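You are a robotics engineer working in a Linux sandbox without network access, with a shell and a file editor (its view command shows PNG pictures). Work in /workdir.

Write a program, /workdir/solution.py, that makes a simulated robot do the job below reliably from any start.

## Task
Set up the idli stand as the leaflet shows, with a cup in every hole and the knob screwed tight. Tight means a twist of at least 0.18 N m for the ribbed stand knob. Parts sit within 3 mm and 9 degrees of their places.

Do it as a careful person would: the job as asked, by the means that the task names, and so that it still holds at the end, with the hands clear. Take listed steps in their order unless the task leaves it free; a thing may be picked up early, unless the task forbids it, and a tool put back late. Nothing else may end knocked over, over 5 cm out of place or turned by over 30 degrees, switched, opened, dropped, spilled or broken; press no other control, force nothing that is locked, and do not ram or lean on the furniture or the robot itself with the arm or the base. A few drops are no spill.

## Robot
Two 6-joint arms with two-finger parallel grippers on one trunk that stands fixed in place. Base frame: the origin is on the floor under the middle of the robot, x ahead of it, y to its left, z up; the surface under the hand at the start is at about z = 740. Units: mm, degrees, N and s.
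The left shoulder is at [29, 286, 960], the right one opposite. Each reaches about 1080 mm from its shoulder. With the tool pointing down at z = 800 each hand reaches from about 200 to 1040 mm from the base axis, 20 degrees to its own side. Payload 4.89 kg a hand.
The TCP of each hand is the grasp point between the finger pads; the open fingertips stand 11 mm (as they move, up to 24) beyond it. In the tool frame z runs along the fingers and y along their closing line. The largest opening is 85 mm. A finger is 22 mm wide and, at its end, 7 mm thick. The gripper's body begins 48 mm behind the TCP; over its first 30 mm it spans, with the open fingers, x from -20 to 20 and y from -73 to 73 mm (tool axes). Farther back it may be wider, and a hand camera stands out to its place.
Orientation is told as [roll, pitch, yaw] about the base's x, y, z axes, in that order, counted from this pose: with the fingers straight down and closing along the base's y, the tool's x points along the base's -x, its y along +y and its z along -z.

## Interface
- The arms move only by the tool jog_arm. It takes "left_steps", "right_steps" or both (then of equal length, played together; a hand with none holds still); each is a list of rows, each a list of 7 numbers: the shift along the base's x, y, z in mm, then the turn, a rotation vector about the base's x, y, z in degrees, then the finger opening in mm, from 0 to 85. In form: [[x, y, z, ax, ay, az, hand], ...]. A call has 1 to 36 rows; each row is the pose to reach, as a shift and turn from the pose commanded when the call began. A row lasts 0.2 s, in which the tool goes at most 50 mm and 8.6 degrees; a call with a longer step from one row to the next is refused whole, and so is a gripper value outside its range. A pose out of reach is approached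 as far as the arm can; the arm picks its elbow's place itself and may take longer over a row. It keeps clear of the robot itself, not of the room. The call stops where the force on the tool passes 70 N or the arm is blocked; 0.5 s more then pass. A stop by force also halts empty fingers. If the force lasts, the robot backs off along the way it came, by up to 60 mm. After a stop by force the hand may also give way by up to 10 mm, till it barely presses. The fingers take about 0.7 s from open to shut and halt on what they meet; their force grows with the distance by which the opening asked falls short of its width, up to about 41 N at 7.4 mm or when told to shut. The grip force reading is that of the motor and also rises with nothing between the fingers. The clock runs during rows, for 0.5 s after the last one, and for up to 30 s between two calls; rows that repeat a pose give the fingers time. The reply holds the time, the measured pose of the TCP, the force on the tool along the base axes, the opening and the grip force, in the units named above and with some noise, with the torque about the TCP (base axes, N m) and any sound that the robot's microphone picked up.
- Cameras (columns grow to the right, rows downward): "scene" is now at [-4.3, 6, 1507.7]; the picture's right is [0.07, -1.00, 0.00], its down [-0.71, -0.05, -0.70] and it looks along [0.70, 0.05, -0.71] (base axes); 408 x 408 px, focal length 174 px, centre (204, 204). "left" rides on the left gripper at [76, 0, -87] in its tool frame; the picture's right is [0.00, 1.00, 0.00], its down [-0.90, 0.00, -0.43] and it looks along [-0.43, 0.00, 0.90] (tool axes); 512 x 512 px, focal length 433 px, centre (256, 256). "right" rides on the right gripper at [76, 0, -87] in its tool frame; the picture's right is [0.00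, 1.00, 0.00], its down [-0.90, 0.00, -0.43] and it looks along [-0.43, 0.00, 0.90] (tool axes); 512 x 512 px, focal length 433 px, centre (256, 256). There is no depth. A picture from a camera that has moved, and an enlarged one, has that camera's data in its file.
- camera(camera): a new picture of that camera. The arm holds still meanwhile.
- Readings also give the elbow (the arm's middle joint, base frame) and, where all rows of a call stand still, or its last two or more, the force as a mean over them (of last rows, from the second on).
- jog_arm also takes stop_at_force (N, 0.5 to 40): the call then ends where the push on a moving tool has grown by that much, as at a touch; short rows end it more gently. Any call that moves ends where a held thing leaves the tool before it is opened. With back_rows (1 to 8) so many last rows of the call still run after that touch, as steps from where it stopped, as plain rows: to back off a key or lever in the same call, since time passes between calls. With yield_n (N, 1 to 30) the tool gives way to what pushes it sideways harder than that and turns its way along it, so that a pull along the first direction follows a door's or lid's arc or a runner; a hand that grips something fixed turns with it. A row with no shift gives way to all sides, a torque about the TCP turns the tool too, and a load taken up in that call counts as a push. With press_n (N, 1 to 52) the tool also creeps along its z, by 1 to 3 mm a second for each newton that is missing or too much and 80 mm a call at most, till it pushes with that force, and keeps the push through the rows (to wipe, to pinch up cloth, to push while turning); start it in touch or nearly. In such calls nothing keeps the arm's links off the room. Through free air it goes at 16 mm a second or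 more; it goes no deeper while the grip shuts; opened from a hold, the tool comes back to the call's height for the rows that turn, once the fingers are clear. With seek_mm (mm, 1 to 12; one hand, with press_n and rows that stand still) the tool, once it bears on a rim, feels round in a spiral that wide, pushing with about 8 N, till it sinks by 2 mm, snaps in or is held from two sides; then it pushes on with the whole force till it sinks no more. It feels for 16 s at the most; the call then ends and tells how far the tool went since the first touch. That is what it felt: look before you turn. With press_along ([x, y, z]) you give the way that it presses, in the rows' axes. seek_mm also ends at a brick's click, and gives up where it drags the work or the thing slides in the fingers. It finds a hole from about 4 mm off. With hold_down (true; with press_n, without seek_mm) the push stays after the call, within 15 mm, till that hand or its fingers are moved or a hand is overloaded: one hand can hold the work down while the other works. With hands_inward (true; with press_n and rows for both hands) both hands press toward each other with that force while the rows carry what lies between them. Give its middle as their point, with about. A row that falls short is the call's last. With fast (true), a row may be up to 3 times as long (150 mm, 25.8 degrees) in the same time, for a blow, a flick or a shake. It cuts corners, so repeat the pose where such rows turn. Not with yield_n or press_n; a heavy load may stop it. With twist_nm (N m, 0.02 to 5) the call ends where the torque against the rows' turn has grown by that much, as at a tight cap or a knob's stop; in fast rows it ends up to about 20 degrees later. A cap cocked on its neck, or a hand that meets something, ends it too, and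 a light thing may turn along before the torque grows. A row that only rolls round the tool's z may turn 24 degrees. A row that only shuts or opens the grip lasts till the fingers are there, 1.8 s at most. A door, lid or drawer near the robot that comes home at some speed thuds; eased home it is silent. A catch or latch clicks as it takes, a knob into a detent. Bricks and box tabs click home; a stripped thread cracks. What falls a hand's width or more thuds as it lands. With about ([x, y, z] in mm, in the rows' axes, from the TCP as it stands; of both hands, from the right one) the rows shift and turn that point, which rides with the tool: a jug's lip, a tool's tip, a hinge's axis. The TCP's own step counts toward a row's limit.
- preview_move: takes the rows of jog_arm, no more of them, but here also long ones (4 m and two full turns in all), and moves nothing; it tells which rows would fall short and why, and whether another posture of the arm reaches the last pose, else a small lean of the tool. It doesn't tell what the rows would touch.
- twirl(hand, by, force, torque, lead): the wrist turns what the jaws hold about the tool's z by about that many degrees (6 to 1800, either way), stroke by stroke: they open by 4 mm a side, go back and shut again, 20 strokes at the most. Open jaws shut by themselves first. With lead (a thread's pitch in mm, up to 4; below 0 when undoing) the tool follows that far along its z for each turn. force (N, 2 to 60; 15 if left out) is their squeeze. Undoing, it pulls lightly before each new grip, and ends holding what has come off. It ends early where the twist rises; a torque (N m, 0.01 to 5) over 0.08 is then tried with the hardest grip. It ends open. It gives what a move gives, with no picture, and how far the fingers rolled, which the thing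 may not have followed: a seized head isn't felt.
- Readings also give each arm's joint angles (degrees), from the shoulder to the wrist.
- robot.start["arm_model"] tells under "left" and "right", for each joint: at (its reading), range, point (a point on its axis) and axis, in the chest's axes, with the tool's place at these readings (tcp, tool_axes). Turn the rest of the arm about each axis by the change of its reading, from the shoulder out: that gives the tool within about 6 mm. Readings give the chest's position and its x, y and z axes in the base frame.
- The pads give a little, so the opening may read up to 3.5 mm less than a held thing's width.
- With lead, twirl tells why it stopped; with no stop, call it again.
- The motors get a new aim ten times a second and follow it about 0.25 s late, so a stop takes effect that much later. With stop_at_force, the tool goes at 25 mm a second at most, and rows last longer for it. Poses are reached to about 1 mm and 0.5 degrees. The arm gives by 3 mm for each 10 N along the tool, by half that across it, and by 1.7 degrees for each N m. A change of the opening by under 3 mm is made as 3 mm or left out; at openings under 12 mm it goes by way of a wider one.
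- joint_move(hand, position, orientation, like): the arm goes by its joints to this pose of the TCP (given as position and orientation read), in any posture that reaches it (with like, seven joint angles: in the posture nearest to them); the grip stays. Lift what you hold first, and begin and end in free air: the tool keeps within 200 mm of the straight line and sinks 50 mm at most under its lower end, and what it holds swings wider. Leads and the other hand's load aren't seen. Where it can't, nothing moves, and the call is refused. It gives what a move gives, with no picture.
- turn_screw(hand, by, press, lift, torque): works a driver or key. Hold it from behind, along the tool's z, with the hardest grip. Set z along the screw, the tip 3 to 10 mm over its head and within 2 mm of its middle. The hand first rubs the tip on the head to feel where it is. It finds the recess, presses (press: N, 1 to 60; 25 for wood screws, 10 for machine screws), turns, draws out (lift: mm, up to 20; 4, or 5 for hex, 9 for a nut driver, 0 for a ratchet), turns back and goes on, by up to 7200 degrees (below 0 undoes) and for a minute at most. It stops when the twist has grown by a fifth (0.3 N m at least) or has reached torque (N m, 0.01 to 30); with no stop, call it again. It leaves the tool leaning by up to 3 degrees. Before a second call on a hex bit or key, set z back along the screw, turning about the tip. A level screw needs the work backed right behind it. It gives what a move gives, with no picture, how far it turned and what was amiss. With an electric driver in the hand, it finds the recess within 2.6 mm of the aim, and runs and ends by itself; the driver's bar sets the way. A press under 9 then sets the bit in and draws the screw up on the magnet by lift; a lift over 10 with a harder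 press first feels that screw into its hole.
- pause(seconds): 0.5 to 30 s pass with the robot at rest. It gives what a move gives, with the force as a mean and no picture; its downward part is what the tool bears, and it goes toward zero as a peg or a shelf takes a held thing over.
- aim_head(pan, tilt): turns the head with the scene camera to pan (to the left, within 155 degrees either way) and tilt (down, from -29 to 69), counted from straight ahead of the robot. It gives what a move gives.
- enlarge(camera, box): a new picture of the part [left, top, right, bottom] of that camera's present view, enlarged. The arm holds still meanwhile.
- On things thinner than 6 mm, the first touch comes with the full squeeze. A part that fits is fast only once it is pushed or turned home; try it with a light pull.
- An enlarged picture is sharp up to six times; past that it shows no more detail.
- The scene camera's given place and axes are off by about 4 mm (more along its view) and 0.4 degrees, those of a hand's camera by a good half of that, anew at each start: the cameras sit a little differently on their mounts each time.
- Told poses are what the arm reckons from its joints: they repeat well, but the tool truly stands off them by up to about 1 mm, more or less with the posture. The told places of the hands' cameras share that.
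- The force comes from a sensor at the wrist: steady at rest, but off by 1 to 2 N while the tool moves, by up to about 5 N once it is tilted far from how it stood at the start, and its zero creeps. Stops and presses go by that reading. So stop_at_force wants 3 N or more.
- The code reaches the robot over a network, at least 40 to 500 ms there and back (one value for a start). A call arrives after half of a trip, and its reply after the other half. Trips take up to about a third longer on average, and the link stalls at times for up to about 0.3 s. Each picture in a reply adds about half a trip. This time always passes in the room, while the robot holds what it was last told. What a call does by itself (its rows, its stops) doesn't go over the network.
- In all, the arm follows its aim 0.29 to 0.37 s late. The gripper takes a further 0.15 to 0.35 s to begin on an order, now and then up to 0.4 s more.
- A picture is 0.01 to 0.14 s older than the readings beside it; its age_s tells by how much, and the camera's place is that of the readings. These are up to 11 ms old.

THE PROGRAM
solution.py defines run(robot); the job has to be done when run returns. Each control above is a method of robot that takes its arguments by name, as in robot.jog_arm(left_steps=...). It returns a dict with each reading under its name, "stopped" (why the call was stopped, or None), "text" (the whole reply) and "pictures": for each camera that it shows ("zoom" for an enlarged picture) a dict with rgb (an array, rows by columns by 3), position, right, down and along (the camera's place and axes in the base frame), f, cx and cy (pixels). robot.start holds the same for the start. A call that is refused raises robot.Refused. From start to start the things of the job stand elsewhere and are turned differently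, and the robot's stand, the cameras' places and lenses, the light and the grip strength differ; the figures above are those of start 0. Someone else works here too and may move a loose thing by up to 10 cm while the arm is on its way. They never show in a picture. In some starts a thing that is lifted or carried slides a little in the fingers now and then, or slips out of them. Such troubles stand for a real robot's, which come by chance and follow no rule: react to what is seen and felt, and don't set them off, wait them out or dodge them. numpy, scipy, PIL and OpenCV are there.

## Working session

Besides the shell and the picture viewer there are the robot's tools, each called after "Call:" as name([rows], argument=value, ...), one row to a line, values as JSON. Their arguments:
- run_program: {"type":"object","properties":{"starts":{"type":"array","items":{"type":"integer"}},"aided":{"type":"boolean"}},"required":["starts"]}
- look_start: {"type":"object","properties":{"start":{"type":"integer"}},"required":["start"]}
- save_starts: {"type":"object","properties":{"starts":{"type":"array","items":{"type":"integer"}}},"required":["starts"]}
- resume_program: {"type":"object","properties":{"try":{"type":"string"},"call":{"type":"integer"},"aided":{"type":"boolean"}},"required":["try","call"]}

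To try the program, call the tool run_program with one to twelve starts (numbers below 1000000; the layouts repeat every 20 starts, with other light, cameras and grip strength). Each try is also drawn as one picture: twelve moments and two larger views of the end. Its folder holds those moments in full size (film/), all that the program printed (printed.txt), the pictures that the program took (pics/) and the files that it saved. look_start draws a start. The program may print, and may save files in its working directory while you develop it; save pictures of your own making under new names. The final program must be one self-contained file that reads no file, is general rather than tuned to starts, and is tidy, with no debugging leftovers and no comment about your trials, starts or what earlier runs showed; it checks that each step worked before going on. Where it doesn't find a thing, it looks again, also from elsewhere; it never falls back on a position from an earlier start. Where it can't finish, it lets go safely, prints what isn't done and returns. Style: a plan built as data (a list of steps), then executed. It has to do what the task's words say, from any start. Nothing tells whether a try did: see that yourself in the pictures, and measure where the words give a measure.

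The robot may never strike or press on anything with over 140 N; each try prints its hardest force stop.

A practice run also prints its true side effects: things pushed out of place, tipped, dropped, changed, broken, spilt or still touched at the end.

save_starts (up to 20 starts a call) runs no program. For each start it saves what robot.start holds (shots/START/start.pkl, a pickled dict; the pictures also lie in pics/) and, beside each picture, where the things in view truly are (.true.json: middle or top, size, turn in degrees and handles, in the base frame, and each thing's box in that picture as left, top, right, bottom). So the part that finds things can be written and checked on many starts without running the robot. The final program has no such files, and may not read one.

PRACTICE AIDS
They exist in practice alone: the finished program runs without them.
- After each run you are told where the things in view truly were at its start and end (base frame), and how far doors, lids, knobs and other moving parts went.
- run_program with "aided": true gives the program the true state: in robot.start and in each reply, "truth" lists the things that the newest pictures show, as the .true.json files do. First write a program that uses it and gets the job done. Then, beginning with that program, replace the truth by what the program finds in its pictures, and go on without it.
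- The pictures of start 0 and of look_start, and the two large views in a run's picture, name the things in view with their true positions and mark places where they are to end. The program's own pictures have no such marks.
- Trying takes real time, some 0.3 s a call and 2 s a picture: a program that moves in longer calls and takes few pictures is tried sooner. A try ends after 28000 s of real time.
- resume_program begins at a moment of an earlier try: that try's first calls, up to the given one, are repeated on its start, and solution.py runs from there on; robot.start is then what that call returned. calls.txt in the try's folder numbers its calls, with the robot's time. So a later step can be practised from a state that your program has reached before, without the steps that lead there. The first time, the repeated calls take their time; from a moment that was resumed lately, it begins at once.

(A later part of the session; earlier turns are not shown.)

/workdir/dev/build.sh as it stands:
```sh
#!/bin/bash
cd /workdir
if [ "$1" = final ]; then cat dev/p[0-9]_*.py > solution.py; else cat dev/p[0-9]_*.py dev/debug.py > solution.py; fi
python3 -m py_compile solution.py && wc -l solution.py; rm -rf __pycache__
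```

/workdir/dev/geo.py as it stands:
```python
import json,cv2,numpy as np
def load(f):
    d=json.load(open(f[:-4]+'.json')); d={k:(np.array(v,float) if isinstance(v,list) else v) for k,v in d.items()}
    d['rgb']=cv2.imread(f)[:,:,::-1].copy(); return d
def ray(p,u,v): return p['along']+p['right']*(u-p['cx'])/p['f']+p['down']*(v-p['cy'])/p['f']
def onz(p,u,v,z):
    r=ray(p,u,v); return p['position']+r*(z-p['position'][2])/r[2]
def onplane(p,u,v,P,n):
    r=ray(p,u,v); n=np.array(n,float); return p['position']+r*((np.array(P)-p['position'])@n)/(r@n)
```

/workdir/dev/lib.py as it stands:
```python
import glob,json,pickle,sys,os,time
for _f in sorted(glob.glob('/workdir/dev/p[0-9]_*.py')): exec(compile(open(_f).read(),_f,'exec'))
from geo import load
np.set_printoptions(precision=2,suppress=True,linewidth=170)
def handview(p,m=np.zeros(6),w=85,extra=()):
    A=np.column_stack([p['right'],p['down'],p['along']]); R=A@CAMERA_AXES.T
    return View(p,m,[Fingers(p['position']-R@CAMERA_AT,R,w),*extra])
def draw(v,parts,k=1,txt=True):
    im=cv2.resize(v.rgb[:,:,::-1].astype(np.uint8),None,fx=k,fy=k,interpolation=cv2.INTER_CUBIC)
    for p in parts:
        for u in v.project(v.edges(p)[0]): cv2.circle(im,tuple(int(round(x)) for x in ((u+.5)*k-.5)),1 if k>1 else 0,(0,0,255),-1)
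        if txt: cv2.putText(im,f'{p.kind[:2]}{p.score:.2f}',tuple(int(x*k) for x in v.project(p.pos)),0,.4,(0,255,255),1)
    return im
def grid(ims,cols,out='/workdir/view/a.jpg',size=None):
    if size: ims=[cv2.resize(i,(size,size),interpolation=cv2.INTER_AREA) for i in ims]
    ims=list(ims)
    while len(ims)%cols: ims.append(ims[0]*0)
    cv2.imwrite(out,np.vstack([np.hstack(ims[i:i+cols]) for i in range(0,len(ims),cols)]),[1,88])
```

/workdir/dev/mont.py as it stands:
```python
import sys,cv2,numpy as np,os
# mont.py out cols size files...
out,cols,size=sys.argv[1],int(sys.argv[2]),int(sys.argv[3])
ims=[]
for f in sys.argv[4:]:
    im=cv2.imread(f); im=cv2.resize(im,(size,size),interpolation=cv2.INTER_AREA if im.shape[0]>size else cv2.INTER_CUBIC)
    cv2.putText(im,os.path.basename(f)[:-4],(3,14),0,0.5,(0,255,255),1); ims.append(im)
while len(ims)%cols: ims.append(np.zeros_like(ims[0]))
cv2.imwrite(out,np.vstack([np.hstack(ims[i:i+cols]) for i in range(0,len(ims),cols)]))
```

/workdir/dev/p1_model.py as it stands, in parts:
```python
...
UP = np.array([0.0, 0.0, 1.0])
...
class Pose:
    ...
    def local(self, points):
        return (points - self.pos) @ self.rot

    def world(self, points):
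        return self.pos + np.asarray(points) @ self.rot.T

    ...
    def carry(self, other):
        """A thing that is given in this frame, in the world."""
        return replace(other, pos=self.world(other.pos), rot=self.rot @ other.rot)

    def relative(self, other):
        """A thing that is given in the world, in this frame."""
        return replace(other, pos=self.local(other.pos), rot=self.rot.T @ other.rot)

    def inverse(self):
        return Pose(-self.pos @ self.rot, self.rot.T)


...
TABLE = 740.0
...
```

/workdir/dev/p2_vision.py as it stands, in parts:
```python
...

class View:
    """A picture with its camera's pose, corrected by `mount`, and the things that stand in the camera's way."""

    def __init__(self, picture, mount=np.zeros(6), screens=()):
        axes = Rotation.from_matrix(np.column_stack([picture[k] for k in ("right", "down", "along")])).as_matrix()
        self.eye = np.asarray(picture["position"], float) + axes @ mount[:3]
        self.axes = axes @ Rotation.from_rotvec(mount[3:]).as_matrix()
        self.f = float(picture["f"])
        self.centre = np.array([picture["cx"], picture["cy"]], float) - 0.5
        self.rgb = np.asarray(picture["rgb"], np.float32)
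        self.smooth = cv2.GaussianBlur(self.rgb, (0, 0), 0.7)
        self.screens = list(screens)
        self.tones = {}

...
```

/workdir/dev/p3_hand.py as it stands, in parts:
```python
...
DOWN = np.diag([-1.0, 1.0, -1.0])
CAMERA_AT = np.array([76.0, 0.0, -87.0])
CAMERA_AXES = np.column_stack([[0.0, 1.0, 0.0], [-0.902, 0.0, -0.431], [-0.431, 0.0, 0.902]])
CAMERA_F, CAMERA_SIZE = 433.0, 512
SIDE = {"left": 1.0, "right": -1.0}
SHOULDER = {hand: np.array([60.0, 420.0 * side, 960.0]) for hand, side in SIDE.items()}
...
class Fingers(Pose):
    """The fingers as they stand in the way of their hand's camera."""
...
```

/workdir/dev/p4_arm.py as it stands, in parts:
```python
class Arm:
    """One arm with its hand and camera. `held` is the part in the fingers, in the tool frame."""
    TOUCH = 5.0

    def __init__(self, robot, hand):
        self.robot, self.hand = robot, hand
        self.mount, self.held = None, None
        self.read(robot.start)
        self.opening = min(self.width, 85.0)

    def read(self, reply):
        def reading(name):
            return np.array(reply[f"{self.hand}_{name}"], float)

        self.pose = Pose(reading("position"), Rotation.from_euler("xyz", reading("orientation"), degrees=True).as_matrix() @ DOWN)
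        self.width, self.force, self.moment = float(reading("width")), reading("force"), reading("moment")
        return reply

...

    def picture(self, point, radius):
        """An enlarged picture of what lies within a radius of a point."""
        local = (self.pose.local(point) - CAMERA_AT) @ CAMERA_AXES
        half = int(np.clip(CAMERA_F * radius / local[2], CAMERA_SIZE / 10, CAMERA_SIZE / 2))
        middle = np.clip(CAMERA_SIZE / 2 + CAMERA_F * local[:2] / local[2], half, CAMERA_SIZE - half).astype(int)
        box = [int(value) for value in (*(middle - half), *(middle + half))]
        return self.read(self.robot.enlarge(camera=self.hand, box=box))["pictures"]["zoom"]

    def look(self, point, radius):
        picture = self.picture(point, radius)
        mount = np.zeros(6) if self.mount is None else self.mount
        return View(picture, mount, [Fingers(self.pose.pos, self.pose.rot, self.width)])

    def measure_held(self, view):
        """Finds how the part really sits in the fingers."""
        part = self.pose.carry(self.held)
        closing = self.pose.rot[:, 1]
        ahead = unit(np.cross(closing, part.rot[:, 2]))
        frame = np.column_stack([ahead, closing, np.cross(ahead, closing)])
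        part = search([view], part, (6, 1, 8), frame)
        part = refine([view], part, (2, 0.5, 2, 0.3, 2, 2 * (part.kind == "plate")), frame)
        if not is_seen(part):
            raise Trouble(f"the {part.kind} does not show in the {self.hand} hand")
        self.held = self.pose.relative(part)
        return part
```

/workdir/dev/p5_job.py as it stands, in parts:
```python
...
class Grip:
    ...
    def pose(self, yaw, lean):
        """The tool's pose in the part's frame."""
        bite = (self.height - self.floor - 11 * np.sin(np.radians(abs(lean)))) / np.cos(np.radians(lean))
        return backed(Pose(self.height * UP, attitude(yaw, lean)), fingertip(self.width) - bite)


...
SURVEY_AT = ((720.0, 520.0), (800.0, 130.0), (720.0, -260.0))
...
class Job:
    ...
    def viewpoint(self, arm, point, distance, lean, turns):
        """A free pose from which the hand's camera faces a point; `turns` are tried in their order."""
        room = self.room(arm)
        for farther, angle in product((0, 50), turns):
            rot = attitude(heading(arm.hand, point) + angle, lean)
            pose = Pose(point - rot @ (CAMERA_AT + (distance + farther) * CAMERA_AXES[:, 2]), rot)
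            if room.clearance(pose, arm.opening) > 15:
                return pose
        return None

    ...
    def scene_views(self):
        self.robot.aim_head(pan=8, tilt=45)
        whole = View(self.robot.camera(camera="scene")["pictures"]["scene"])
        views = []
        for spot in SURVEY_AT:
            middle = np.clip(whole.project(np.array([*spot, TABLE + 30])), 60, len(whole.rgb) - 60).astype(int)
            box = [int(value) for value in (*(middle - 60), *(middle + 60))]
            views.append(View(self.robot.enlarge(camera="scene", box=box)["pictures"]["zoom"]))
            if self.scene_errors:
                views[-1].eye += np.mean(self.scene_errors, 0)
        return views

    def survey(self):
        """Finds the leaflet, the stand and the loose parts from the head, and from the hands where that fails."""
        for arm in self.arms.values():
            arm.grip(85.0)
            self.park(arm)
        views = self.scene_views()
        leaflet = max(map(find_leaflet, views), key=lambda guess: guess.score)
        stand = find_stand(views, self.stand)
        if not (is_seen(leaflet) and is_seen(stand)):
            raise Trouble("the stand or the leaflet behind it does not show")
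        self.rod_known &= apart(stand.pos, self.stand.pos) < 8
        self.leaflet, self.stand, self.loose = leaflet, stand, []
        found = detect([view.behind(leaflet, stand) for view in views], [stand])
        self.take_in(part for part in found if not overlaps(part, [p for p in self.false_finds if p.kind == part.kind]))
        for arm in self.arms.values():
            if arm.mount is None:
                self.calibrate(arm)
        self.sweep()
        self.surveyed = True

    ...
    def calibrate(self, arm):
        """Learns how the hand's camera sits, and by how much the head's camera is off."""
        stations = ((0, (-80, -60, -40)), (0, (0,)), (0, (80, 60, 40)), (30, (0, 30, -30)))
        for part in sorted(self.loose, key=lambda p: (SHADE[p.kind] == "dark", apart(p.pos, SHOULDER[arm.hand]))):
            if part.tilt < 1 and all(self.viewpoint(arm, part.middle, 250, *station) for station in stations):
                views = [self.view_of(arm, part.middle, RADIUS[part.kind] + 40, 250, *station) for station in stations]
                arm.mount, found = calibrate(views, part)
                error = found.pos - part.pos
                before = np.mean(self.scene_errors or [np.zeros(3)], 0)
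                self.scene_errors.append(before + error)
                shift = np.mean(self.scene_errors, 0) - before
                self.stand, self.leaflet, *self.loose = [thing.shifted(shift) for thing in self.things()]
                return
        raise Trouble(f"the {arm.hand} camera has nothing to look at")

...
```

Call:
run_program(starts=[0,6], aided=true)

```text
start 0: the program crashed; ended at 23 s after 11 calls; force stops 0; side effects: none; picture: runs/010_start0/film.png
truly, at the start (base frame, mm): idli stand foot middle [735.0, 50.0, 821.0], turned -12.0 degrees; black spacer middle [810.0, 405.0, 756.0], turned 90.0 degrees; four-hole steamer plate middle [618.0, 440.0, 755.0], turned -90.0 degrees; idli cup middle [577.0, -111.0, 757.0], turned -86.0 degrees; idli cup middle [583.0, -197.0, 757.0], turned -86.0 degrees; idli cup middle [589.0, -282.0, 757.0], turned -86.0 degrees; idli cup middle [594.0, -368.0, 757.0], turned -86.0 degrees; four-hole steamer plate middle [618.0, 256.0, 755.0], turned -90.0 degrees; idli cup middle [663.0, -105.0, 757.0], turned -86.0 degrees; idli cup middle [669.0, -191.0, 757.0], turned -86.0 degrees; idli cup middle [863.0, -192.0, 753.0], turned -153.0 degrees; idli cup middle [680.0, -363.0, 757.0], turned -86.0 degrees; black spacer middle [956.0, 305.0, 752.0], turned 63.0 degrees; four-hole steamer plate middle [802.0, 256.0, 755.0], turned -90.0 degrees; idli cup middle [855.0, -82.0, 753.0], turned 56.0 degrees; idli cup middle [679.0, -287.0, 757.0], turned 43.0 degrees
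truly, at the end (base frame, mm): idli stand foot middle [735.0, 50.0, 821.0], turned -12.0 degrees; black spacer middle [810.0, 405.0, 756.0], turned 90.0 degrees; four-hole steamer plate middle [618.0, 440.0, 755.0], turned -90.0 degrees; idli cup middle [577.0, -111.0, 757.0], turned -86.0 degrees; idli cup middle [583.0, -197.0, 757.0], turned -86.0 degrees; idli cup middle [589.0, -282.0, 757.0], turned -86.0 degrees; idli cup middle [594.0, -368.0, 757.0], turned -86.0 degrees; black spacer middle [755.0, 437.0, 756.0], turned -113.0 degrees; four-hole steamer plate middle [618.0, 256.0, 755.0], turned -90.0 degrees; idli cup middle [663.0, -105.0, 757.0], turned -86.0 degrees; idli cup middle [669.0, -191.0, 757.0], turned -86.0 degrees; idli cup middle [863.0, -192.0, 753.0], turned -153.0 degrees; idli cup middle [680.0, -363.0, 757.0], turned -86.0 degrees; black spacer middle [956.0, 305.0, 752.0], turned 63.0 degrees; four-hole steamer plate middle [802.0, 256.0, 755.0], turned -90.0 degrees; idli cup middle [855.0, -82.0, 753.0], turned 56.0 degrees
Traceback (most recent call last):
  File "solution.py", line 1372, in run
    try: _run(_Spy(robot))
         ~~~~^^^^^^^^^^^^^
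  File "solution.py", line 1305, in run
    if not job.perform(step):
           ~~~~~~~~~~~^^^^^^
  File "solution.py", line 1339, in g
    r = f(*a, **k)
  File "solution.py", line 1290, in perform
    self.survey()
    ~~~~~~~~~~~^^
  File "solution.py", line 971, in survey
    self.calibrate(arm)
    ~~~~~~~~~~~~~~^^^^^
  File "solution.py", line 985, in calibrate
    views = [self.view_of(arm, part.middle, RADIUS[part.kind] + 40, 250, *station) for station in stations]
             ~~~~~~~~~~~~^^^^^^^^^^^^^^^^^^^^^^^^^^^^^^^^^^^^^^^^^^^^^^^^^^^^^^^^^
  File "solution.py", line 936, in view_of
    return arm.look(point, radius)
           ~~~~~~~~^^^^^^^^^^^^^^^
  File "solution.py", line 796, in look
    picture = self.picture(point, radius)
  File "solution.py", line 793, in picture
    return self.read(self.robot.enlarge(camera=self.hand, box=box))["pictures"]["zoom"]
           ~~~~~~~~~^^^^^^^^^^^^^^^^^^^^^^^^^^^^^^^^^^^^^^^^^^^^^^^
  File "solution.py", line 745, in read
    self.pose = Pose(reading("position"), Rotation.from_euler("xyz", reading("orientation"), degrees=True).as_matrix() @ DOWN)
                     ~~~~~~~^^^^^^^^^^^^
  File "solution.py", line 743, in reading
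    return np.array(reply[f"{self.hand}_{name}"], float)
                    ~~~~~^^^^^^^^^^^^^^^^^^^^^^^
KeyError: 'left_position'

start 6: the program crashed; ended at 18 s after 11 calls; force stops 0; side effects: none; picture: runs/010_start6/film.png
truly, at the start (base frame, mm): idli stand foot middle [804.0, 172.0, 821.0], turned 76.0 degrees; black spacer middle [928.0, 491.0, 756.0], turned -159.0 degrees; four-hole steamer plate middle [671.0, 535.0, 755.0], turned -90.0 degrees; idli cup middle [642.0, 27.0, 757.0], turned -94.0 degrees; idli cup middle [635.0, -59.0, 757.0], turned -94.0 degrees; idli cup middle [628.0, -145.0, 757.0], turned -94.0 degrees; idli cup middle [622.0, -230.0, 757.0], turned -94.0 degrees; black spacer middle [810.0, 531.0, 756.0], turned -168.0 degrees; four-hole steamer plate middle [671.0, 351.0, 755.0], turned -90.0 degrees; idli cup middle [727.0, 20.0, 757.0], turned -94.0 degrees; idli cup middle [800.0, -71.0, 757.0], turned -19.0 degrees; idli cup middle [965.0, -186.0, 753.0], turned -20.0 degrees; idli cup middle [708.0, -237.0, 757.0], turned -94.0 degrees; four-hole steamer plate middle [855.0, 351.0, 755.0], turned -90.0 degrees; idli cup middle [813.0, 14.0, 757.0], turned -94.0 degrees; idli cup middle [908.0, -68.0, 753.0], turned -70.0 degrees
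truly, at the end (base frame, mm): idli stand foot middle [804.0, 172.0, 821.0], turned 76.0 degrees; black spacer middle [928.0, 491.0, 756.0], turned -159.0 degrees; four-hole steamer plate middle [671.0, 535.0, 755.0], turned -90.0 degrees; idli cup middle [642.0, 27.0, 757.0], turned -94.0 degrees; idli cup middle [635.0, -59.0, 757.0], turned -94.0 degrees; idli cup middle [628.0, -145.0, 757.0], turned -94.0 degrees; idli cup middle [622.0, -230.0, 757.0], turned -94.0 degrees; black spacer middle [810.0, 531.0, 756.0], turned -168.0 degrees; four-hole steamer plate middle [671.0, 351.0, 755.0], turned -90.0 degrees; idli cup middle [727.0, 20.0, 757.0], turned -94.0 degrees; idli cup middle [800.0, -71.0, 757.0], turned -19.0 degrees; idli cup middle [965.0, -186.0, 753.0], turned -20.0 degrees; idli cup middle [708.0, -237.0, 757.0], turned -94.0 degrees; four-hole steamer plate middle [855.0, 351.0, 755.0], turned -90.0 degrees; idli cup middle [813.0, 14.0, 757.0], turned -94.0 degrees; idli cup middle [908.0, -68.0, 753.0], turned -70.0 degrees
Traceback (most recent call last):
  File "solution.py", line 1372, in run
    try: _run(_Spy(robot))
         ~~~~^^^^^^^^^^^^^
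  File "solution.py", line 1305, in run
    if not job.perform(step):
           ~~~~~~~~~~~^^^^^^
  File "solution.py", line 1339, in g
    r = f(*a, **k)
  File "solution.py", line 1290, in perform
    self.survey()
    ~~~~~~~~~~~^^
  File "solution.py", line 971, in survey
    self.calibrate(arm)
    ~~~~~~~~~~~~~~^^^^^
  File "solution.py", line 985, in calibrate
    views = [self.view_of(arm, part.middle, RADIUS[part.kind] + 40, 250, *station) for station in stations]
             ~~~~~~~~~~~~^^^^^^^^^^^^^^^^^^^^^^^^^^^^^^^^^^^^^^^^^^^^^^^^^^^^^^^^^
  File "solution.py", line 936, in view_of
    return arm.look(point, radius)
           ~~~~~~~~^^^^^^^^^^^^^^^
  File "solution.py", line 796, in look
    picture = self.picture(point, radius)
  File "solution.py", line 793, in picture
    return self.read(self.robot.enlarge(camera=self.hand, box=box))["pictures"]["zoom"]
           ~~~~~~~~~^^^^^^^^^^^^^^^^^^^^^^^^^^^^^^^^^^^^^^^^^^^^^^^
  File "solution.py", line 745, in read
    self.pose = Pose(reading("position"), Rotation.from_euler("xyz", reading("orientation"), degrees=True).as_matrix() @ DOWN)
                     ~~~~~~~^^^^^^^^^^^^
  File "solution.py", line 743, in reading
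    return np.array(reply[f"{self.hand}_{name}"], float)
                    ~~~~~^^^^^^^^^^^^^^^^^^^^^^^
KeyError: 'left_position'
```

```bash
cd /workdir; cat > /tmp/a.py <<'E'
import sys; sys.path.insert(0,'dev')
from lib import *
np.set_printoptions(precision=3)
class Fake:
    def __init__(s,st): s.start=st
for s in range(0,20,2):
    st=pickle.load(open(f'shots/{s}/start.pkl','rb'))
    o=[]
    for h in SIDE:
        a=Arm(Fake(st),h); p=st['pictures'][h]; o+= [a.pose.local(np.array(p['position'])), a.pose.rot.T@p['along'], p['f'],p['cx']]
    print(s,*o,st['pictures']['scene']['f'],st['left_position'],st['chest position'])
E
python3 /tmp/a.py
```

```text
0 [ 74.55  -0.45 -85.83] [-0.43   0.002  0.903] 432.6 256.0 [ 75.5   0.5 -86.6] [-0.43   0.002  0.903] 432.6 256.0 173.5 [635.8, 148.2, 1051.8] [-0.1, -0.0, 959.8]
2 [ 75.7  -0.9 -86.4] [-0.43  -0.001  0.903] 432.6 256.0 [ 75.251   0.031 -86.669] [-0.429  0.001  0.903] 432.6 256.0 175.4 [551.7, 379.4, 984.4] [0.1, -0.0, 960.0]
4 [ 75.598  -1.132 -86.1  ] [-0.431 -0.     0.903] 432.6 256.0 [ 75.3   0.1 -86.4] [-0.43  -0.001  0.903] 432.6 256.0 211.0 [636.2, 273.9, 1049.9] [-0.0, 0.1, 960.0]
6 [ 74.85    1.1   -85.969] [-0.429 -0.     0.903] 432.6 256.0 [ 76.5   0.4 -86.2] [-0.428 -0.001  0.904] 432.6 256.0 174.3 [701.4, 335.6, 1025.6] [0.2, 0.1, 960.0]
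8 [ 74.2   0.5 -85.6] [-0.431  0.001  0.902] 432.6 256.0 [ 76.4   0.6 -86.6] [-0.431  0.001  0.902] 432.6 256.0 173.9 [544.3, 133.2, 1063.2] [-0.1, 0.1, 960.0]
10 [ 74.8   0.6 -86.3] [-0.429 -0.001  0.903] 432.6 256.0 [ 76.249   0.552 -86.832] [-0.429 -0.001  0.903] 432.6 256.0 153.5 [520.4, 208.5, 1087.4] [0.1, 0.0, 960.0]
12 [ 76.7   0.7 -86.3] [-0.431  0.001  0.902] 432.6 256.0 [ 76.149  -0.9   -86.633] [-0.431  0.001  0.903] 432.6 256.0 161.8 [644.9, 389.0, 1046.0] [-0.1, -0.1, 959.9]
14 [ 75.349  -0.6   -86.532] [-0.43  -0.     0.903] 432.6 256.0 [ 75.2   0.3 -86.5] [-0.429  0.     0.903] 432.6 256.0 185.7 [607.9, 157.9, 1028.0] [-0.0, 0.1, 960.0]
16 [ 76.4  -0.5 -86.2] [-0.429  0.     0.903] 432.6 256.0 [ 75.4  -0.8 -86.5] [-0.43  -0.     0.903] 432.6 256.0 199.3 [603.0, 344.2, 1003.5] [0.0, -0.0, 960.0]
18 [ 74.9   1.  -85.8] [-0.431 -0.001  0.902] 432.6 256.0 [ 76.3   0.5 -86.4] [-0.431  0.     0.902] 432.6 256.0 154.1 [522.8, 202.5, 1061.6] [-0.1, 0.2, 960.0]
```

```bash
cd /workdir/dev
python3 - <<'E'
s=open('p2_vision.py').read()
s=s.replace('''class View:
''','''def camera_pose(picture):
    axes = np.column_stack([picture[name] for name in ("right", "down", "along")])
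    return Pose(np.array(picture["position"], float), Rotation.from_matrix(axes).as_matrix())


def enlarge(robot, name, camera, point, radius):
    """A new picture of what lies within a radius of a point, from the named camera at its present pose."""
    lens = robot.start["pictures"][name]
    size, local = len(lens["rgb"]), camera.local(point)
    half = int(np.clip(lens["f"] * radius / local[2], size / 10, size / 2))
    middle = np.clip(size / 2 + lens["f"] * local[:2] / local[2], half, size - half).astype(int)
    return robot.enlarge(camera=name, box=[int(value) for value in (*(middle - half), *(middle + half))])["pictures"]["zoom"]


class View:
''')
s=s.replace('''        axes = Rotation.from_matrix(np.column_stack([picture[k] for k in ("right", "down", "along")])).as_matrix()
        self.eye = np.asarray(picture["position"], float) + axes @ mount[:3]
        self.axes = axes @ Rotation.from_rotvec(mount[3:]).as_matrix()
''','''        camera = camera_pose(picture)
        self.eye = camera.world(mount[:3])
        self.axes = camera.rot @ Rotation.from_rotvec(mount[3:]).as_matrix()
''')
open('p2_vision.py','w').write(s)
s=open('p3_hand.py').read()
s=s.replace('''CAMERA_AT = np.array([76.0, 0.0, -87.0])
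CAMERA_AXES = np.column_stack([[0.0, 1.0, 0.0], [-0.902, 0.0, -0.431], [-0.431, 0.0, 0.902]])
CAMERA_F, CAMERA_SIZE = 433.0, 512
''','')
open('p3_hand.py','w').write(s)
s=open('p4_arm.py').read()
a=s.index('    def picture('); b=s.index('    def measure_held')
s=s[:a]+'''    def look(self, point, radius):
        picture = enlarge(self.robot, self.hand, self.pose.carry(self.camera), point, radius)
        self.pose = camera_pose(picture).carry(self.camera.inverse())
        return View(picture, self.mount, [Fingers(self.pose.pos, self.pose.rot, self.width)])

'''+s[b:]
s=s.replace('''        self.mount, self.held = None, None
        self.read(robot.start)
''','''        self.read(robot.start)
        self.camera = self.pose.relative(camera_pose(robot.start["pictures"][hand]))
        self.mount, self.held = np.zeros(6), None
''').replace('''`held` is the part in the fingers, in the tool frame."""''','''`camera` and `held`, the part in the fingers, are in the tool frame."""''')
open('p4_arm.py','w').write(s)
s=open('p5_job.py').read()
s=s.replace("pose = Pose(point - rot @ (CAMERA_AT + (distance + farther) * CAMERA_AXES[:, 2]), rot)","pose = Pose(point - rot @ arm.camera.world((distance + farther) * UP), rot)")
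s=s.replace("if arm.mount is None:","if not arm.mount.any():")
a=s.index('        self.robot.aim_head'); b=s.index('    def survey')
s=s[:a]+'''        self.robot.aim_head(pan=8, tilt=45)
        camera = camera_pose(self.robot.camera(camera="scene")["pictures"]["scene"])
        mount = np.concatenate([self.scene_error() @ camera.rot, np.zeros(3)])
        return [View(enlarge(self.robot, "scene", camera, np.array([*spot, TABLE + 30]), 350), mount) for spot in SURVEY_AT]

    def scene_error(self):
        return np.mean(self.scene_errors or [np.zeros(3)], 0)

'''+s[b:]
s=s.replace('''                error = found.pos - part.pos
                before = np.mean(self.scene_errors or [np.zeros(3)], 0)
                self.scene_errors.append(before + error)
                shift = np.mean(self.scene_errors, 0) - before
''','''                before = self.scene_error()
                self.scene_errors.append(before + found.pos - part.pos)
                shift = self.scene_error() - before
''')
open('p5_job.py','w').write(s)
s=open('lib.py').read()
s=s.replace("def handview","CAMERA_AT=np.array([76.,0,-87]); CAMERA_AXES=np.column_stack([[0,1,0],[-.902,0,-.431],[-.431,0,.902]])\ndef handview")
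open('lib.py','w').write(s)
E
./build.sh
```

```text
1374 solution.py
```

Call:
run_program(starts=[0], aided=true)

```text
start 0: the program ran to its end; ended at 444 s after 178 calls; force stops 0; side effects: id cup11 is still touched; picture: runs/011_start0/film.png
truly, at the start (base frame, mm): idli stand foot middle [735.0, 50.0, 821.0], turned -12.0 degrees; black spacer middle [810.0, 405.0, 756.0], turned 90.0 degrees; four-hole steamer plate middle [618.0, 440.0, 755.0], turned -90.0 degrees; idli cup middle [577.0, -111.0, 757.0], turned -86.0 degrees; idli cup middle [583.0, -197.0, 757.0], turned -86.0 degrees; idli cup middle [589.0, -282.0, 757.0], turned -86.0 degrees; idli cup middle [594.0, -368.0, 757.0], turned -86.0 degrees; four-hole steamer plate middle [618.0, 256.0, 755.0], turned -90.0 degrees; idli cup middle [663.0, -105.0, 757.0], turned -86.0 degrees; idli cup middle [669.0, -191.0, 757.0], turned -86.0 degrees; idli cup middle [863.0, -192.0, 753.0], turned -153.0 degrees; idli cup middle [680.0, -363.0, 757.0], turned -86.0 degrees; black spacer middle [956.0, 305.0, 752.0], turned 63.0 degrees; four-hole steamer plate middle [802.0, 256.0, 755.0], turned -90.0 degrees; idli cup middle [855.0, -82.0, 753.0], turned 56.0 degrees; idli cup middle [679.0, -287.0, 757.0], turned 43.0 degrees
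truly, at the end (base frame, mm): idli stand foot middle [735.0, 50.0, 821.0], turned -12.0 degrees; black spacer middle [810.0, 405.0, 756.0], turned 90.0 degrees; four-hole steamer plate middle [735.0, 51.0, 787.0], turned -102.0 degrees; idli cup middle [577.0, -111.0, 757.0], turned -86.0 degrees; idli cup middle [583.0, -197.0, 757.0], turned -86.0 degrees; idli cup middle [589.0, -282.0, 757.0], turned -86.0 degrees; idli cup middle [594.0, -368.0, 757.0], turned -86.0 degrees; four-hole steamer plate middle [618.0, 256.0, 755.0], turned -90.0 degrees; idli cup middle [663.0, -105.0, 757.0], turned -86.0 degrees; idli cup middle [669.0, -191.0, 757.0], turned -86.0 degrees; idli cup middle [863.0, -192.0, 753.0], turned -153.0 degrees; idli cup middle [680.0, -363.0, 757.0], turned -86.0 degrees; black spacer middle [956.0, 305.0, 752.0], turned 63.0 degrees; four-hole steamer plate middle [802.0, 256.0, 755.0], turned -90.0 degrees; idli cup middle [855.0, -82.0, 753.0], turned 56.0 degrees; idli cup middle [679.0, -287.0, 757.0], turned 43.0 degrees
find the foot and its rod: the pictures of the cup disagree
find the foot and its rod: the pictures of the cup disagree
set cup 1 into plate 1: the stand is not where it was
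set cup 1 into plate 1: the stand is not where it was
set cup 1 into plate 1: the cup does not find its seat
set cup 1 into plate 1: the cup does not find its seat
set cup 1 into plate 1: the cup does not find its seat
set cup 1 into plate 1: the cup does not find its seat
Not done: set cup 1 into plate 1; set cup 2 into plate 1; set cup 3 into plate 1; set cup 4 into plate 1; check tier 1; slide spacer 2 down the rod; slide plate 2 down the rod; set cup 1 into plate 2; set cup 2 into plate 2; set cup 3 into plate 2; set cup 4 into plate 2; check tier 2; slide spacer 3 down the rod; slide plate 3 down the rod; set cup 1 into plate 3; set cup 2 into plate 3; set cup 3 into plate 3; set cup 4 into plate 3; check tier 3; screw the knob tight; draw the hands clear
```

```bash
cd /workdir; cut -c1-230 runs/011_start0/log.txt; ls runs/011_start0/pics/*.png | xargs -n1 basename | tr '\n' ' '
```

```text
[0 t0] STEP find the foot and its rod cpu 1
[9 t10]   find_stand foot [738.9  54.1 740. ] y0.0 tilt0.0 s0.57 err [3.9 4.1 0.5] tilt 0 dyaw 12.0
[9 t10]   detect p(622,259)0.67 p(621,443)0.64 p(806,260)0.63 c(861,-78)0.55 c(675,-187)0.54 c(767,-267)0.54 c(583,-108)0.52 c(589,-194)0.51 c(669,-101)0.51 c(870,-187)0.51 c(602,-365)0.50 c(687,-358)0.50 c(596,-279)0.49 c(686,-28
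[17 t38]   locate plate [621.7 438.1 745.5] y0.4 tilt0.0 s0.67 err [ 3.7 -1.9  1.5] tilt 0 dyaw 0.4 moved [ 0.8 -4.5  1.5]
[17 t38]   locate plate [621.2 441.9 745.6] y0.4 tilt0.0 s0.68 err [3.2 1.9 1.6] tilt 0 dyaw 0.4 moved [ 0.2 -0.7  1.6]
[17 t38]   locate plate [617.5 442.1 745.7] y0.5 tilt0.0 s0.67 err [-0.5  2.1  1.7] tilt 0 dyaw 0.5 moved [-3.4 -0.5  1.7]
[17 t38]   locate plate [619.7 441.8 747.2] y0.4 tilt0.0 s0.63 err [1.7 1.8 3.2] tilt 0 dyaw 0.4 moved [-1.3 -0.8  3.2]
[17 t38]   mount [-1.5 -2.4  0.3] [ 1.3 -0.   0.4] plate [619.2 439.8 744. ] y0.1 tilt0.0 s0.64 err [ 1.2 -0.2  0. ] tilt 0 dyaw 0.1
[26 t66]   locate cup [ 597.2 -368.7  741.9] y0.0 tilt0.0 s0.60 err [ 3.2 -0.7 -2.1] tilt 0 moved [-3.  -1.3 -2.1]
[26 t66]   locate cup [ 596.7 -364.8  742. ] y0.0 tilt0.0 s0.60 err [ 2.7  3.2 -2. ] tilt 0 moved [-3.5  2.5 -2. ]
[26 t66]   locate cup [ 592.6 -364.7  742.3] y0.0 tilt0.0 s0.58 err [-1.4  3.3 -1.7] tilt 0 moved [-7.5  2.6 -1.7]
[26 t66]   locate cup [ 599.5 -361.8  740.7] y0.0 tilt0.0 s0.56 err [ 5.5  6.2 -3.3] tilt 0 moved [-0.6  5.5 -3.3]
[26 t66] TROUBLE the pictures of the cup disagree
[34 t77]   find_stand foot [737.1  51.3 740. ] y0.0 tilt0.0 s0.57 err [2.1 1.3 0.5] tilt 0 dyaw 12.0
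[34 t77]   detect p(620,256)0.67 p(619,440)0.64 p(804,257)0.63 c(860,-80)0.55 c(673,-189)0.54 c(766,-270)0.53 c(582,-111)0.52 c(667,-104)0.52 c(868,-190)0.51 c(588,-197)0.51 c(600,-367)0.51 c(594,-282)0.50 c(686,-361)0.50 c(685,-2
[42 t105]   locate cup [ 597.1 -368.6  741.9] y0.0 tilt0.0 s0.60 err [ 3.1 -0.6 -2.1] tilt 0 moved [-3.  -1.3 -2.1]
[42 t105]   locate cup [ 596.7 -364.7  742. ] y0.0 tilt0.0 s0.58 err [ 2.7  3.3 -2. ] tilt 0 moved [-3.4  2.6 -2. ]
[42 t105]   locate cup [ 592.5 -364.8  742.1] y0.0 tilt0.0 s0.59 err [-1.5  3.2 -1.9] tilt 0 moved [-7.5  2.5 -1.9]
[42 t105]   locate cup [ 599.5 -362.2  740.9] y0.0 tilt0.0 s0.57 err [ 5.5  5.8 -3.1] tilt 0 moved [-0.6  5.1 -3.1]
[42 t105] TROUBLE the pictures of the cup disagree
[50 t115]   find_stand foot [737.1  51.3 740. ] y0.0 tilt0.0 s0.57 err [2.1 1.3 0.5] tilt 0 dyaw 12.0
[50 t115]   detect p(620,256)0.67 p(619,440)0.64 p(804,257)0.63 c(860,-80)0.55 c(673,-189)0.54 c(766,-270)0.53 c(582,-111)0.52 c(868,-190)0.51 c(667,-104)0.51 c(588,-197)0.51 c(600,-367)0.50 c(686,-361)0.50 c(594,-282)0.49 c(685,-
[58 t143]   locate cup [ 597.2 -368.8  742. ] y0.0 tilt0.0 s0.61 err [ 3.2 -0.8 -2. ] tilt 0 moved [-3.  -1.5 -2. ]
[58 t143]   locate cup [ 596.7 -364.8  741.8] y0.0 tilt0.0 s0.59 err [ 2.7  3.2 -2.2] tilt 0 moved [-3.5  2.5 -2.2]
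[58 t143]   locate cup [ 592.4 -364.7  742.4] y0.0 tilt0.0 s0.59 err [-1.6  3.3 -1.6] tilt 0 moved [-7.8  2.6 -1.6]
[58 t143]   locate cup [ 596.3 -363.5  742.5] y0.0 tilt0.0 s0.54 err [ 2.3  4.5 -1.5] tilt 0 moved [-3.9  3.8 -1.5]
[58 t143]   mount [-2.3 -0.6 -2.8] [ 0.3 -1.  -0.1] cup [ 594.4 -367.1  744. ] y0.0 tilt0.0 s0.50 err [0.4 0.9 0. ] tilt 0
[63 t162]   follow_stand foot [736.3  51.  740. ] y0.0 tilt0.0 s0.52 err [1.3 1.  0.5] tilt 0 dyaw 12.0 moved [ 2.  -0.4]
[69 t173]   rod [-12.    1.2] err [1.3 1.  0.5] tilt 0 dyaw 0.0
[69 t173] STEP slide spacer 1 down the rod cpu 21
[69 t173]  take left spacer [753.3 438.  744. ] score 17.0 lean 37 yaw 10
[72 t180]   locate spacer [754.6 436.7 744.7] y0.0 tilt0.0 s0.55 err [-0.4 -0.3  0.7] tilt 0 moved [ 1.2 -1.3  0.7]
[72 t180]   locate knob [745.8 435.2 750.9] y0.0 tilt0.0 s0.16  moved [-7.5 -2.8  6.9]
[79 t195]   measure_held spacer [735.5  51.6 915.5] y-32.0 tilt0.9 s0.48 err [-0.6  0.7  1.5] tilt 0 slid [-0.6 -0.6  0.8] w22.4
[80 t195]   follow_stand foot [734.6  50.5 740. ] y-12.0 tilt0.0 s0.45 err [-0.4  0.5  0.5] tilt 0 dyaw 0.0 moved [-1.6 -0.5]
[83 t207]    > stopped in row 5 (left hand): touch [725.7, 55.7, 788.0] F [0.5, 0.2, 1.4] M [-0.06, 0.09, -0.06] w 22.4
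[83 t207]   lower over seat [0.2 0.6 1.9]
[86 t211]   follow_stand foot [734.4  50.9 740. ] y-12.0 tilt0.0 s0.40 err [-0.6  0.9  0.5] tilt 0 dyaw 0.0 moved [-0.3  0.4]
[86 t211]   check_seated spacer [735.5  51.6 752.5] y-32.0 tilt0.2 s0.56 err [0.5 0.6 0.5] tilt 0 off [1.2 0.7 0.5]
[86 t211] STEP slide plate 1 down the rod cpu 23
[86 t211]  take left plate [616.3 439.9 744. ] score 16.8 lean 37 yaw 10
[89 t218]   locate plate [618.2 439.5 743.8] y0.4 tilt0.0 s0.61 err [ 0.2 -0.5 -0.2] tilt 0 dyaw 0.4 moved [ 1.9 -0.4 -0.2]
[96 t233]   measure_held plate [734.4  51.3 915.3] y-12.0 tilt0.2 s0.43 err [ 0.4 -0.7  0.3] tilt 0 dyaw -0.0 slid [ 0.2 -0.6  0.9] w21.4
[97 t233]   follow_stand foot [734.3  49.8 740. ] y-12.0 tilt0.0 s0.56 err [-0.7 -0.2  0.5] tilt 0 dyaw 0.0 moved [-0.  -1.1]
[99 t239]    > stopped in row 9 (left hand): touch [725.6, 50.2, 912.8] F [0.4, 0.1, -0.6] M [-0.03, 0.05, -0.03] w 21.4
[102 t248]    > stopped in row 6 (left hand): touch [725.8, 51.2, 806.9] F [0.6, -0.6, 1.7] M [-0.07, 0.19, -0.05] w 21.4
[102 t248]   lower over seat [1.2 0.4 0.8]
[105 t252]   follow_stand foot [735.3  50.6 740. ] y-12.0 tilt0.0 s0.53 err [0.3 0.6 0.5] tilt 0 dyaw 0.0 moved [1.  0.8]
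[105 t252]   check_seated plate [735.7  50.6 775.8] y-12.1 tilt0.2 s0.56 err [ 0.6 -0.4 -0.2] tilt 0 dyaw -0.1 off [ 0.3  0.1 -0.2]
[105 t252] STEP set cup 1 into plate 1 cpu 26
[105 t252]  take right cup [ 866.9 -353.   740. ] score 15.1 lean 0 yaw -0
[109 t267]   locate cup [ 864.8 -353.9  738.5] y0.0 tilt0.0 s0.58 err [   1.8 -161.9   -1.5] tilt 0 moved [-2.1 -0.9 -1.5]
[116 t290]   measure_held cup [776.1  77.6 806.7] y28.0 tilt1.6 s0.37 err [-79.2 159.4  66.7] tilt 0 slid [ 1.2  0.7 -2.4] w52.1
[117 t290] TROUBLE the stand is not where it was
[117 t290]   follow_stand foot [736.4  52.1 740. ] y-12.0 tilt0.0 s0.21 err [1.4 2.1 0.5] tilt 0 dyaw -0.0 moved [1.  1.5]
[119 t297]   measure_held cup [ 864.8 -353.9  778.3] y-2.2 tilt0.7 s0.45 err [   1.9 -161.9   38.3] tilt 0 slid [-0.3  0.1  0.2] w52.1
[122 t304]    > stopped in row 6 (right hand): touch [864.1, -354.6, 770.8] F [-0.2, 0.1, 0.6] M [-0.05, -0.05, 0.02] w 52.1
[122 t304]   lower over seat [ 0.3  0.2 -2. ]
[132 t319]   find_stand foot [734.6  51.8 740. ] y-12.4 tilt0.0 s0.53 err [-0.4  1.8  0.5] tilt 0 dyaw -0.4
[132 t319]   detect p(617,256)0.67 p(802,257)0.64 c(857,-80)0.55 c(671,-189)0.54 c(579,-111)0.52 c(763,-270)0.52 c(665,-104)0.52 c(865,-190)0.51 c(585,-197)0.51 c(597,-367)0.50 c(591,-282)0.49 c(683,-361)0.49 c(682,-286)0.47 c(866
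[136 t340]   follow_stand foot [736.4  51.1 740. ] y-11.9 tilt0.0 s0.52 err [1.4 1.1 0.5] tilt 0 dyaw 0.1 moved [ 1.9 -0.8]
[142 t351]   rod [-12.    1.4] err [1.4 1.1 0.5] tilt 0 dyaw 0.0
[142 t351]  take right cup [ 865.9 -353.   740. ] score 15.1 lean 0 yaw -0
[146 t366]   locate cup [ 863.7 -353.5  738.5] y0.0 tilt0.0 s0.58 err [   0.7 -161.5   -1.5] tilt 0 moved [-2.2 -0.5 -1.5]
[153 t388]   measure_held cup [779.4  79.9 804.7] y28.0 tilt2.0 s0.39 err [-76.  161.7  64.6] tilt 0 slid [ 3.4  1.4 -4.6] w51.5
[154 t388] TROUBLE the stand is not where it was
[154 t388]   follow_stand foot [737.6  52.3 740. ] y-12.1 tilt0.0 s0.22 err [2.6 2.3 0.5] tilt 0 dyaw -0.1 moved [1.2 1.2]
[156 t395]   measure_held cup [ 863.5 -353.8  778. ] y-1.9 tilt0.5 s0.45 err [   0.4 -161.8   38. ] tilt 0 slid [ 0.1 -0.  -0.2] w51.5
[160 t405] TROUBLE the cup does not find its seat
[160 t405]   lower over seat [-0.4 -0.4 38.9]
[162 t408]   measure_held cup [ 863.4 -353.3  778.1] y-2.2 tilt0.3 s0.45 err [   0.3 -161.3   38.1] tilt 0 slid [ 0. -0. -0.] w51.5
[166 t418] TROUBLE the cup does not find its seat
[166 t418]   lower over seat [-0.2  1.  38.9]
[168 t420]   measure_held cup [ 863.7 -352.9  778.5] y-2.2 tilt0.4 s0.44 err [   0.7 -161.    38.5] tilt 0 slid [-0.  0.  0.] w51.5
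[172 t431] TROUBLE the cup does not find its seat
[172 t431]   lower over seat [-0.1  0.2 38.8]
[174 t433]   measure_held cup [ 863.5 -353.2  778.7] y-2.2 tilt0.3 s0.44 err [   0.4 -161.1   38.7] tilt 0 slid [ 0. -0. -0.] w51.5
[178 t444] TROUBLE the cup does not find its seat
[178 t444]   lower over seat [ 0.3  0.3 39. ]
[178 t444] END real 476 cpu 42
000_left.png 000_right.png 000_scene.png 007_scene.png 008_zoom.png 009_zoom.png 010_zoom.png 013_zoom.png 016_zoom.png 019_zoom.png 022_zoom.png 027_zoom.png 030_zoom.png 033_zoom.png 036_zoom.png 042_scene.png 043_zoom.png 044_zoom.png 045_zoom.png 048_zoom.png 051_zoom.png 054_zoom.png 056_zoom.png 063_scene.png 064_zoom.png 065_zoom.png 066_zoom.png 069_zoom.png 071_zoom.png 074_zoom.png 076_zoom.png 083_zoom.png 087_zoom.png 090_zoom.png 094_zoom.png 102_zoom.png 103_zoom.png 111_zoom.png 114_zoom.png 123_zoom.png 124_zoom.png 133_zoom.png 138_zoom.png 146_zoom.png 147_zoom.png 150_zoom.png 161_scene.png 162_zoom.png 163_zoom.png 164_zoom.png 169_zoom.png 172_zoom.png 175_zoom.png 180_zoom.png 188_zoom.png 189_zoom.png 191_zoom.png 198_zoom.png 204_zoom.png 211_zoom.png 
```

```bash
cd /workdir; P=runs/011_start0/pics; python3 dev/mont.py view/b.jpg 4 480 $P/{030,036,138,146,147,150,188,191,102,103,123,124}_zoom.png
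```

```text
(no output)
```

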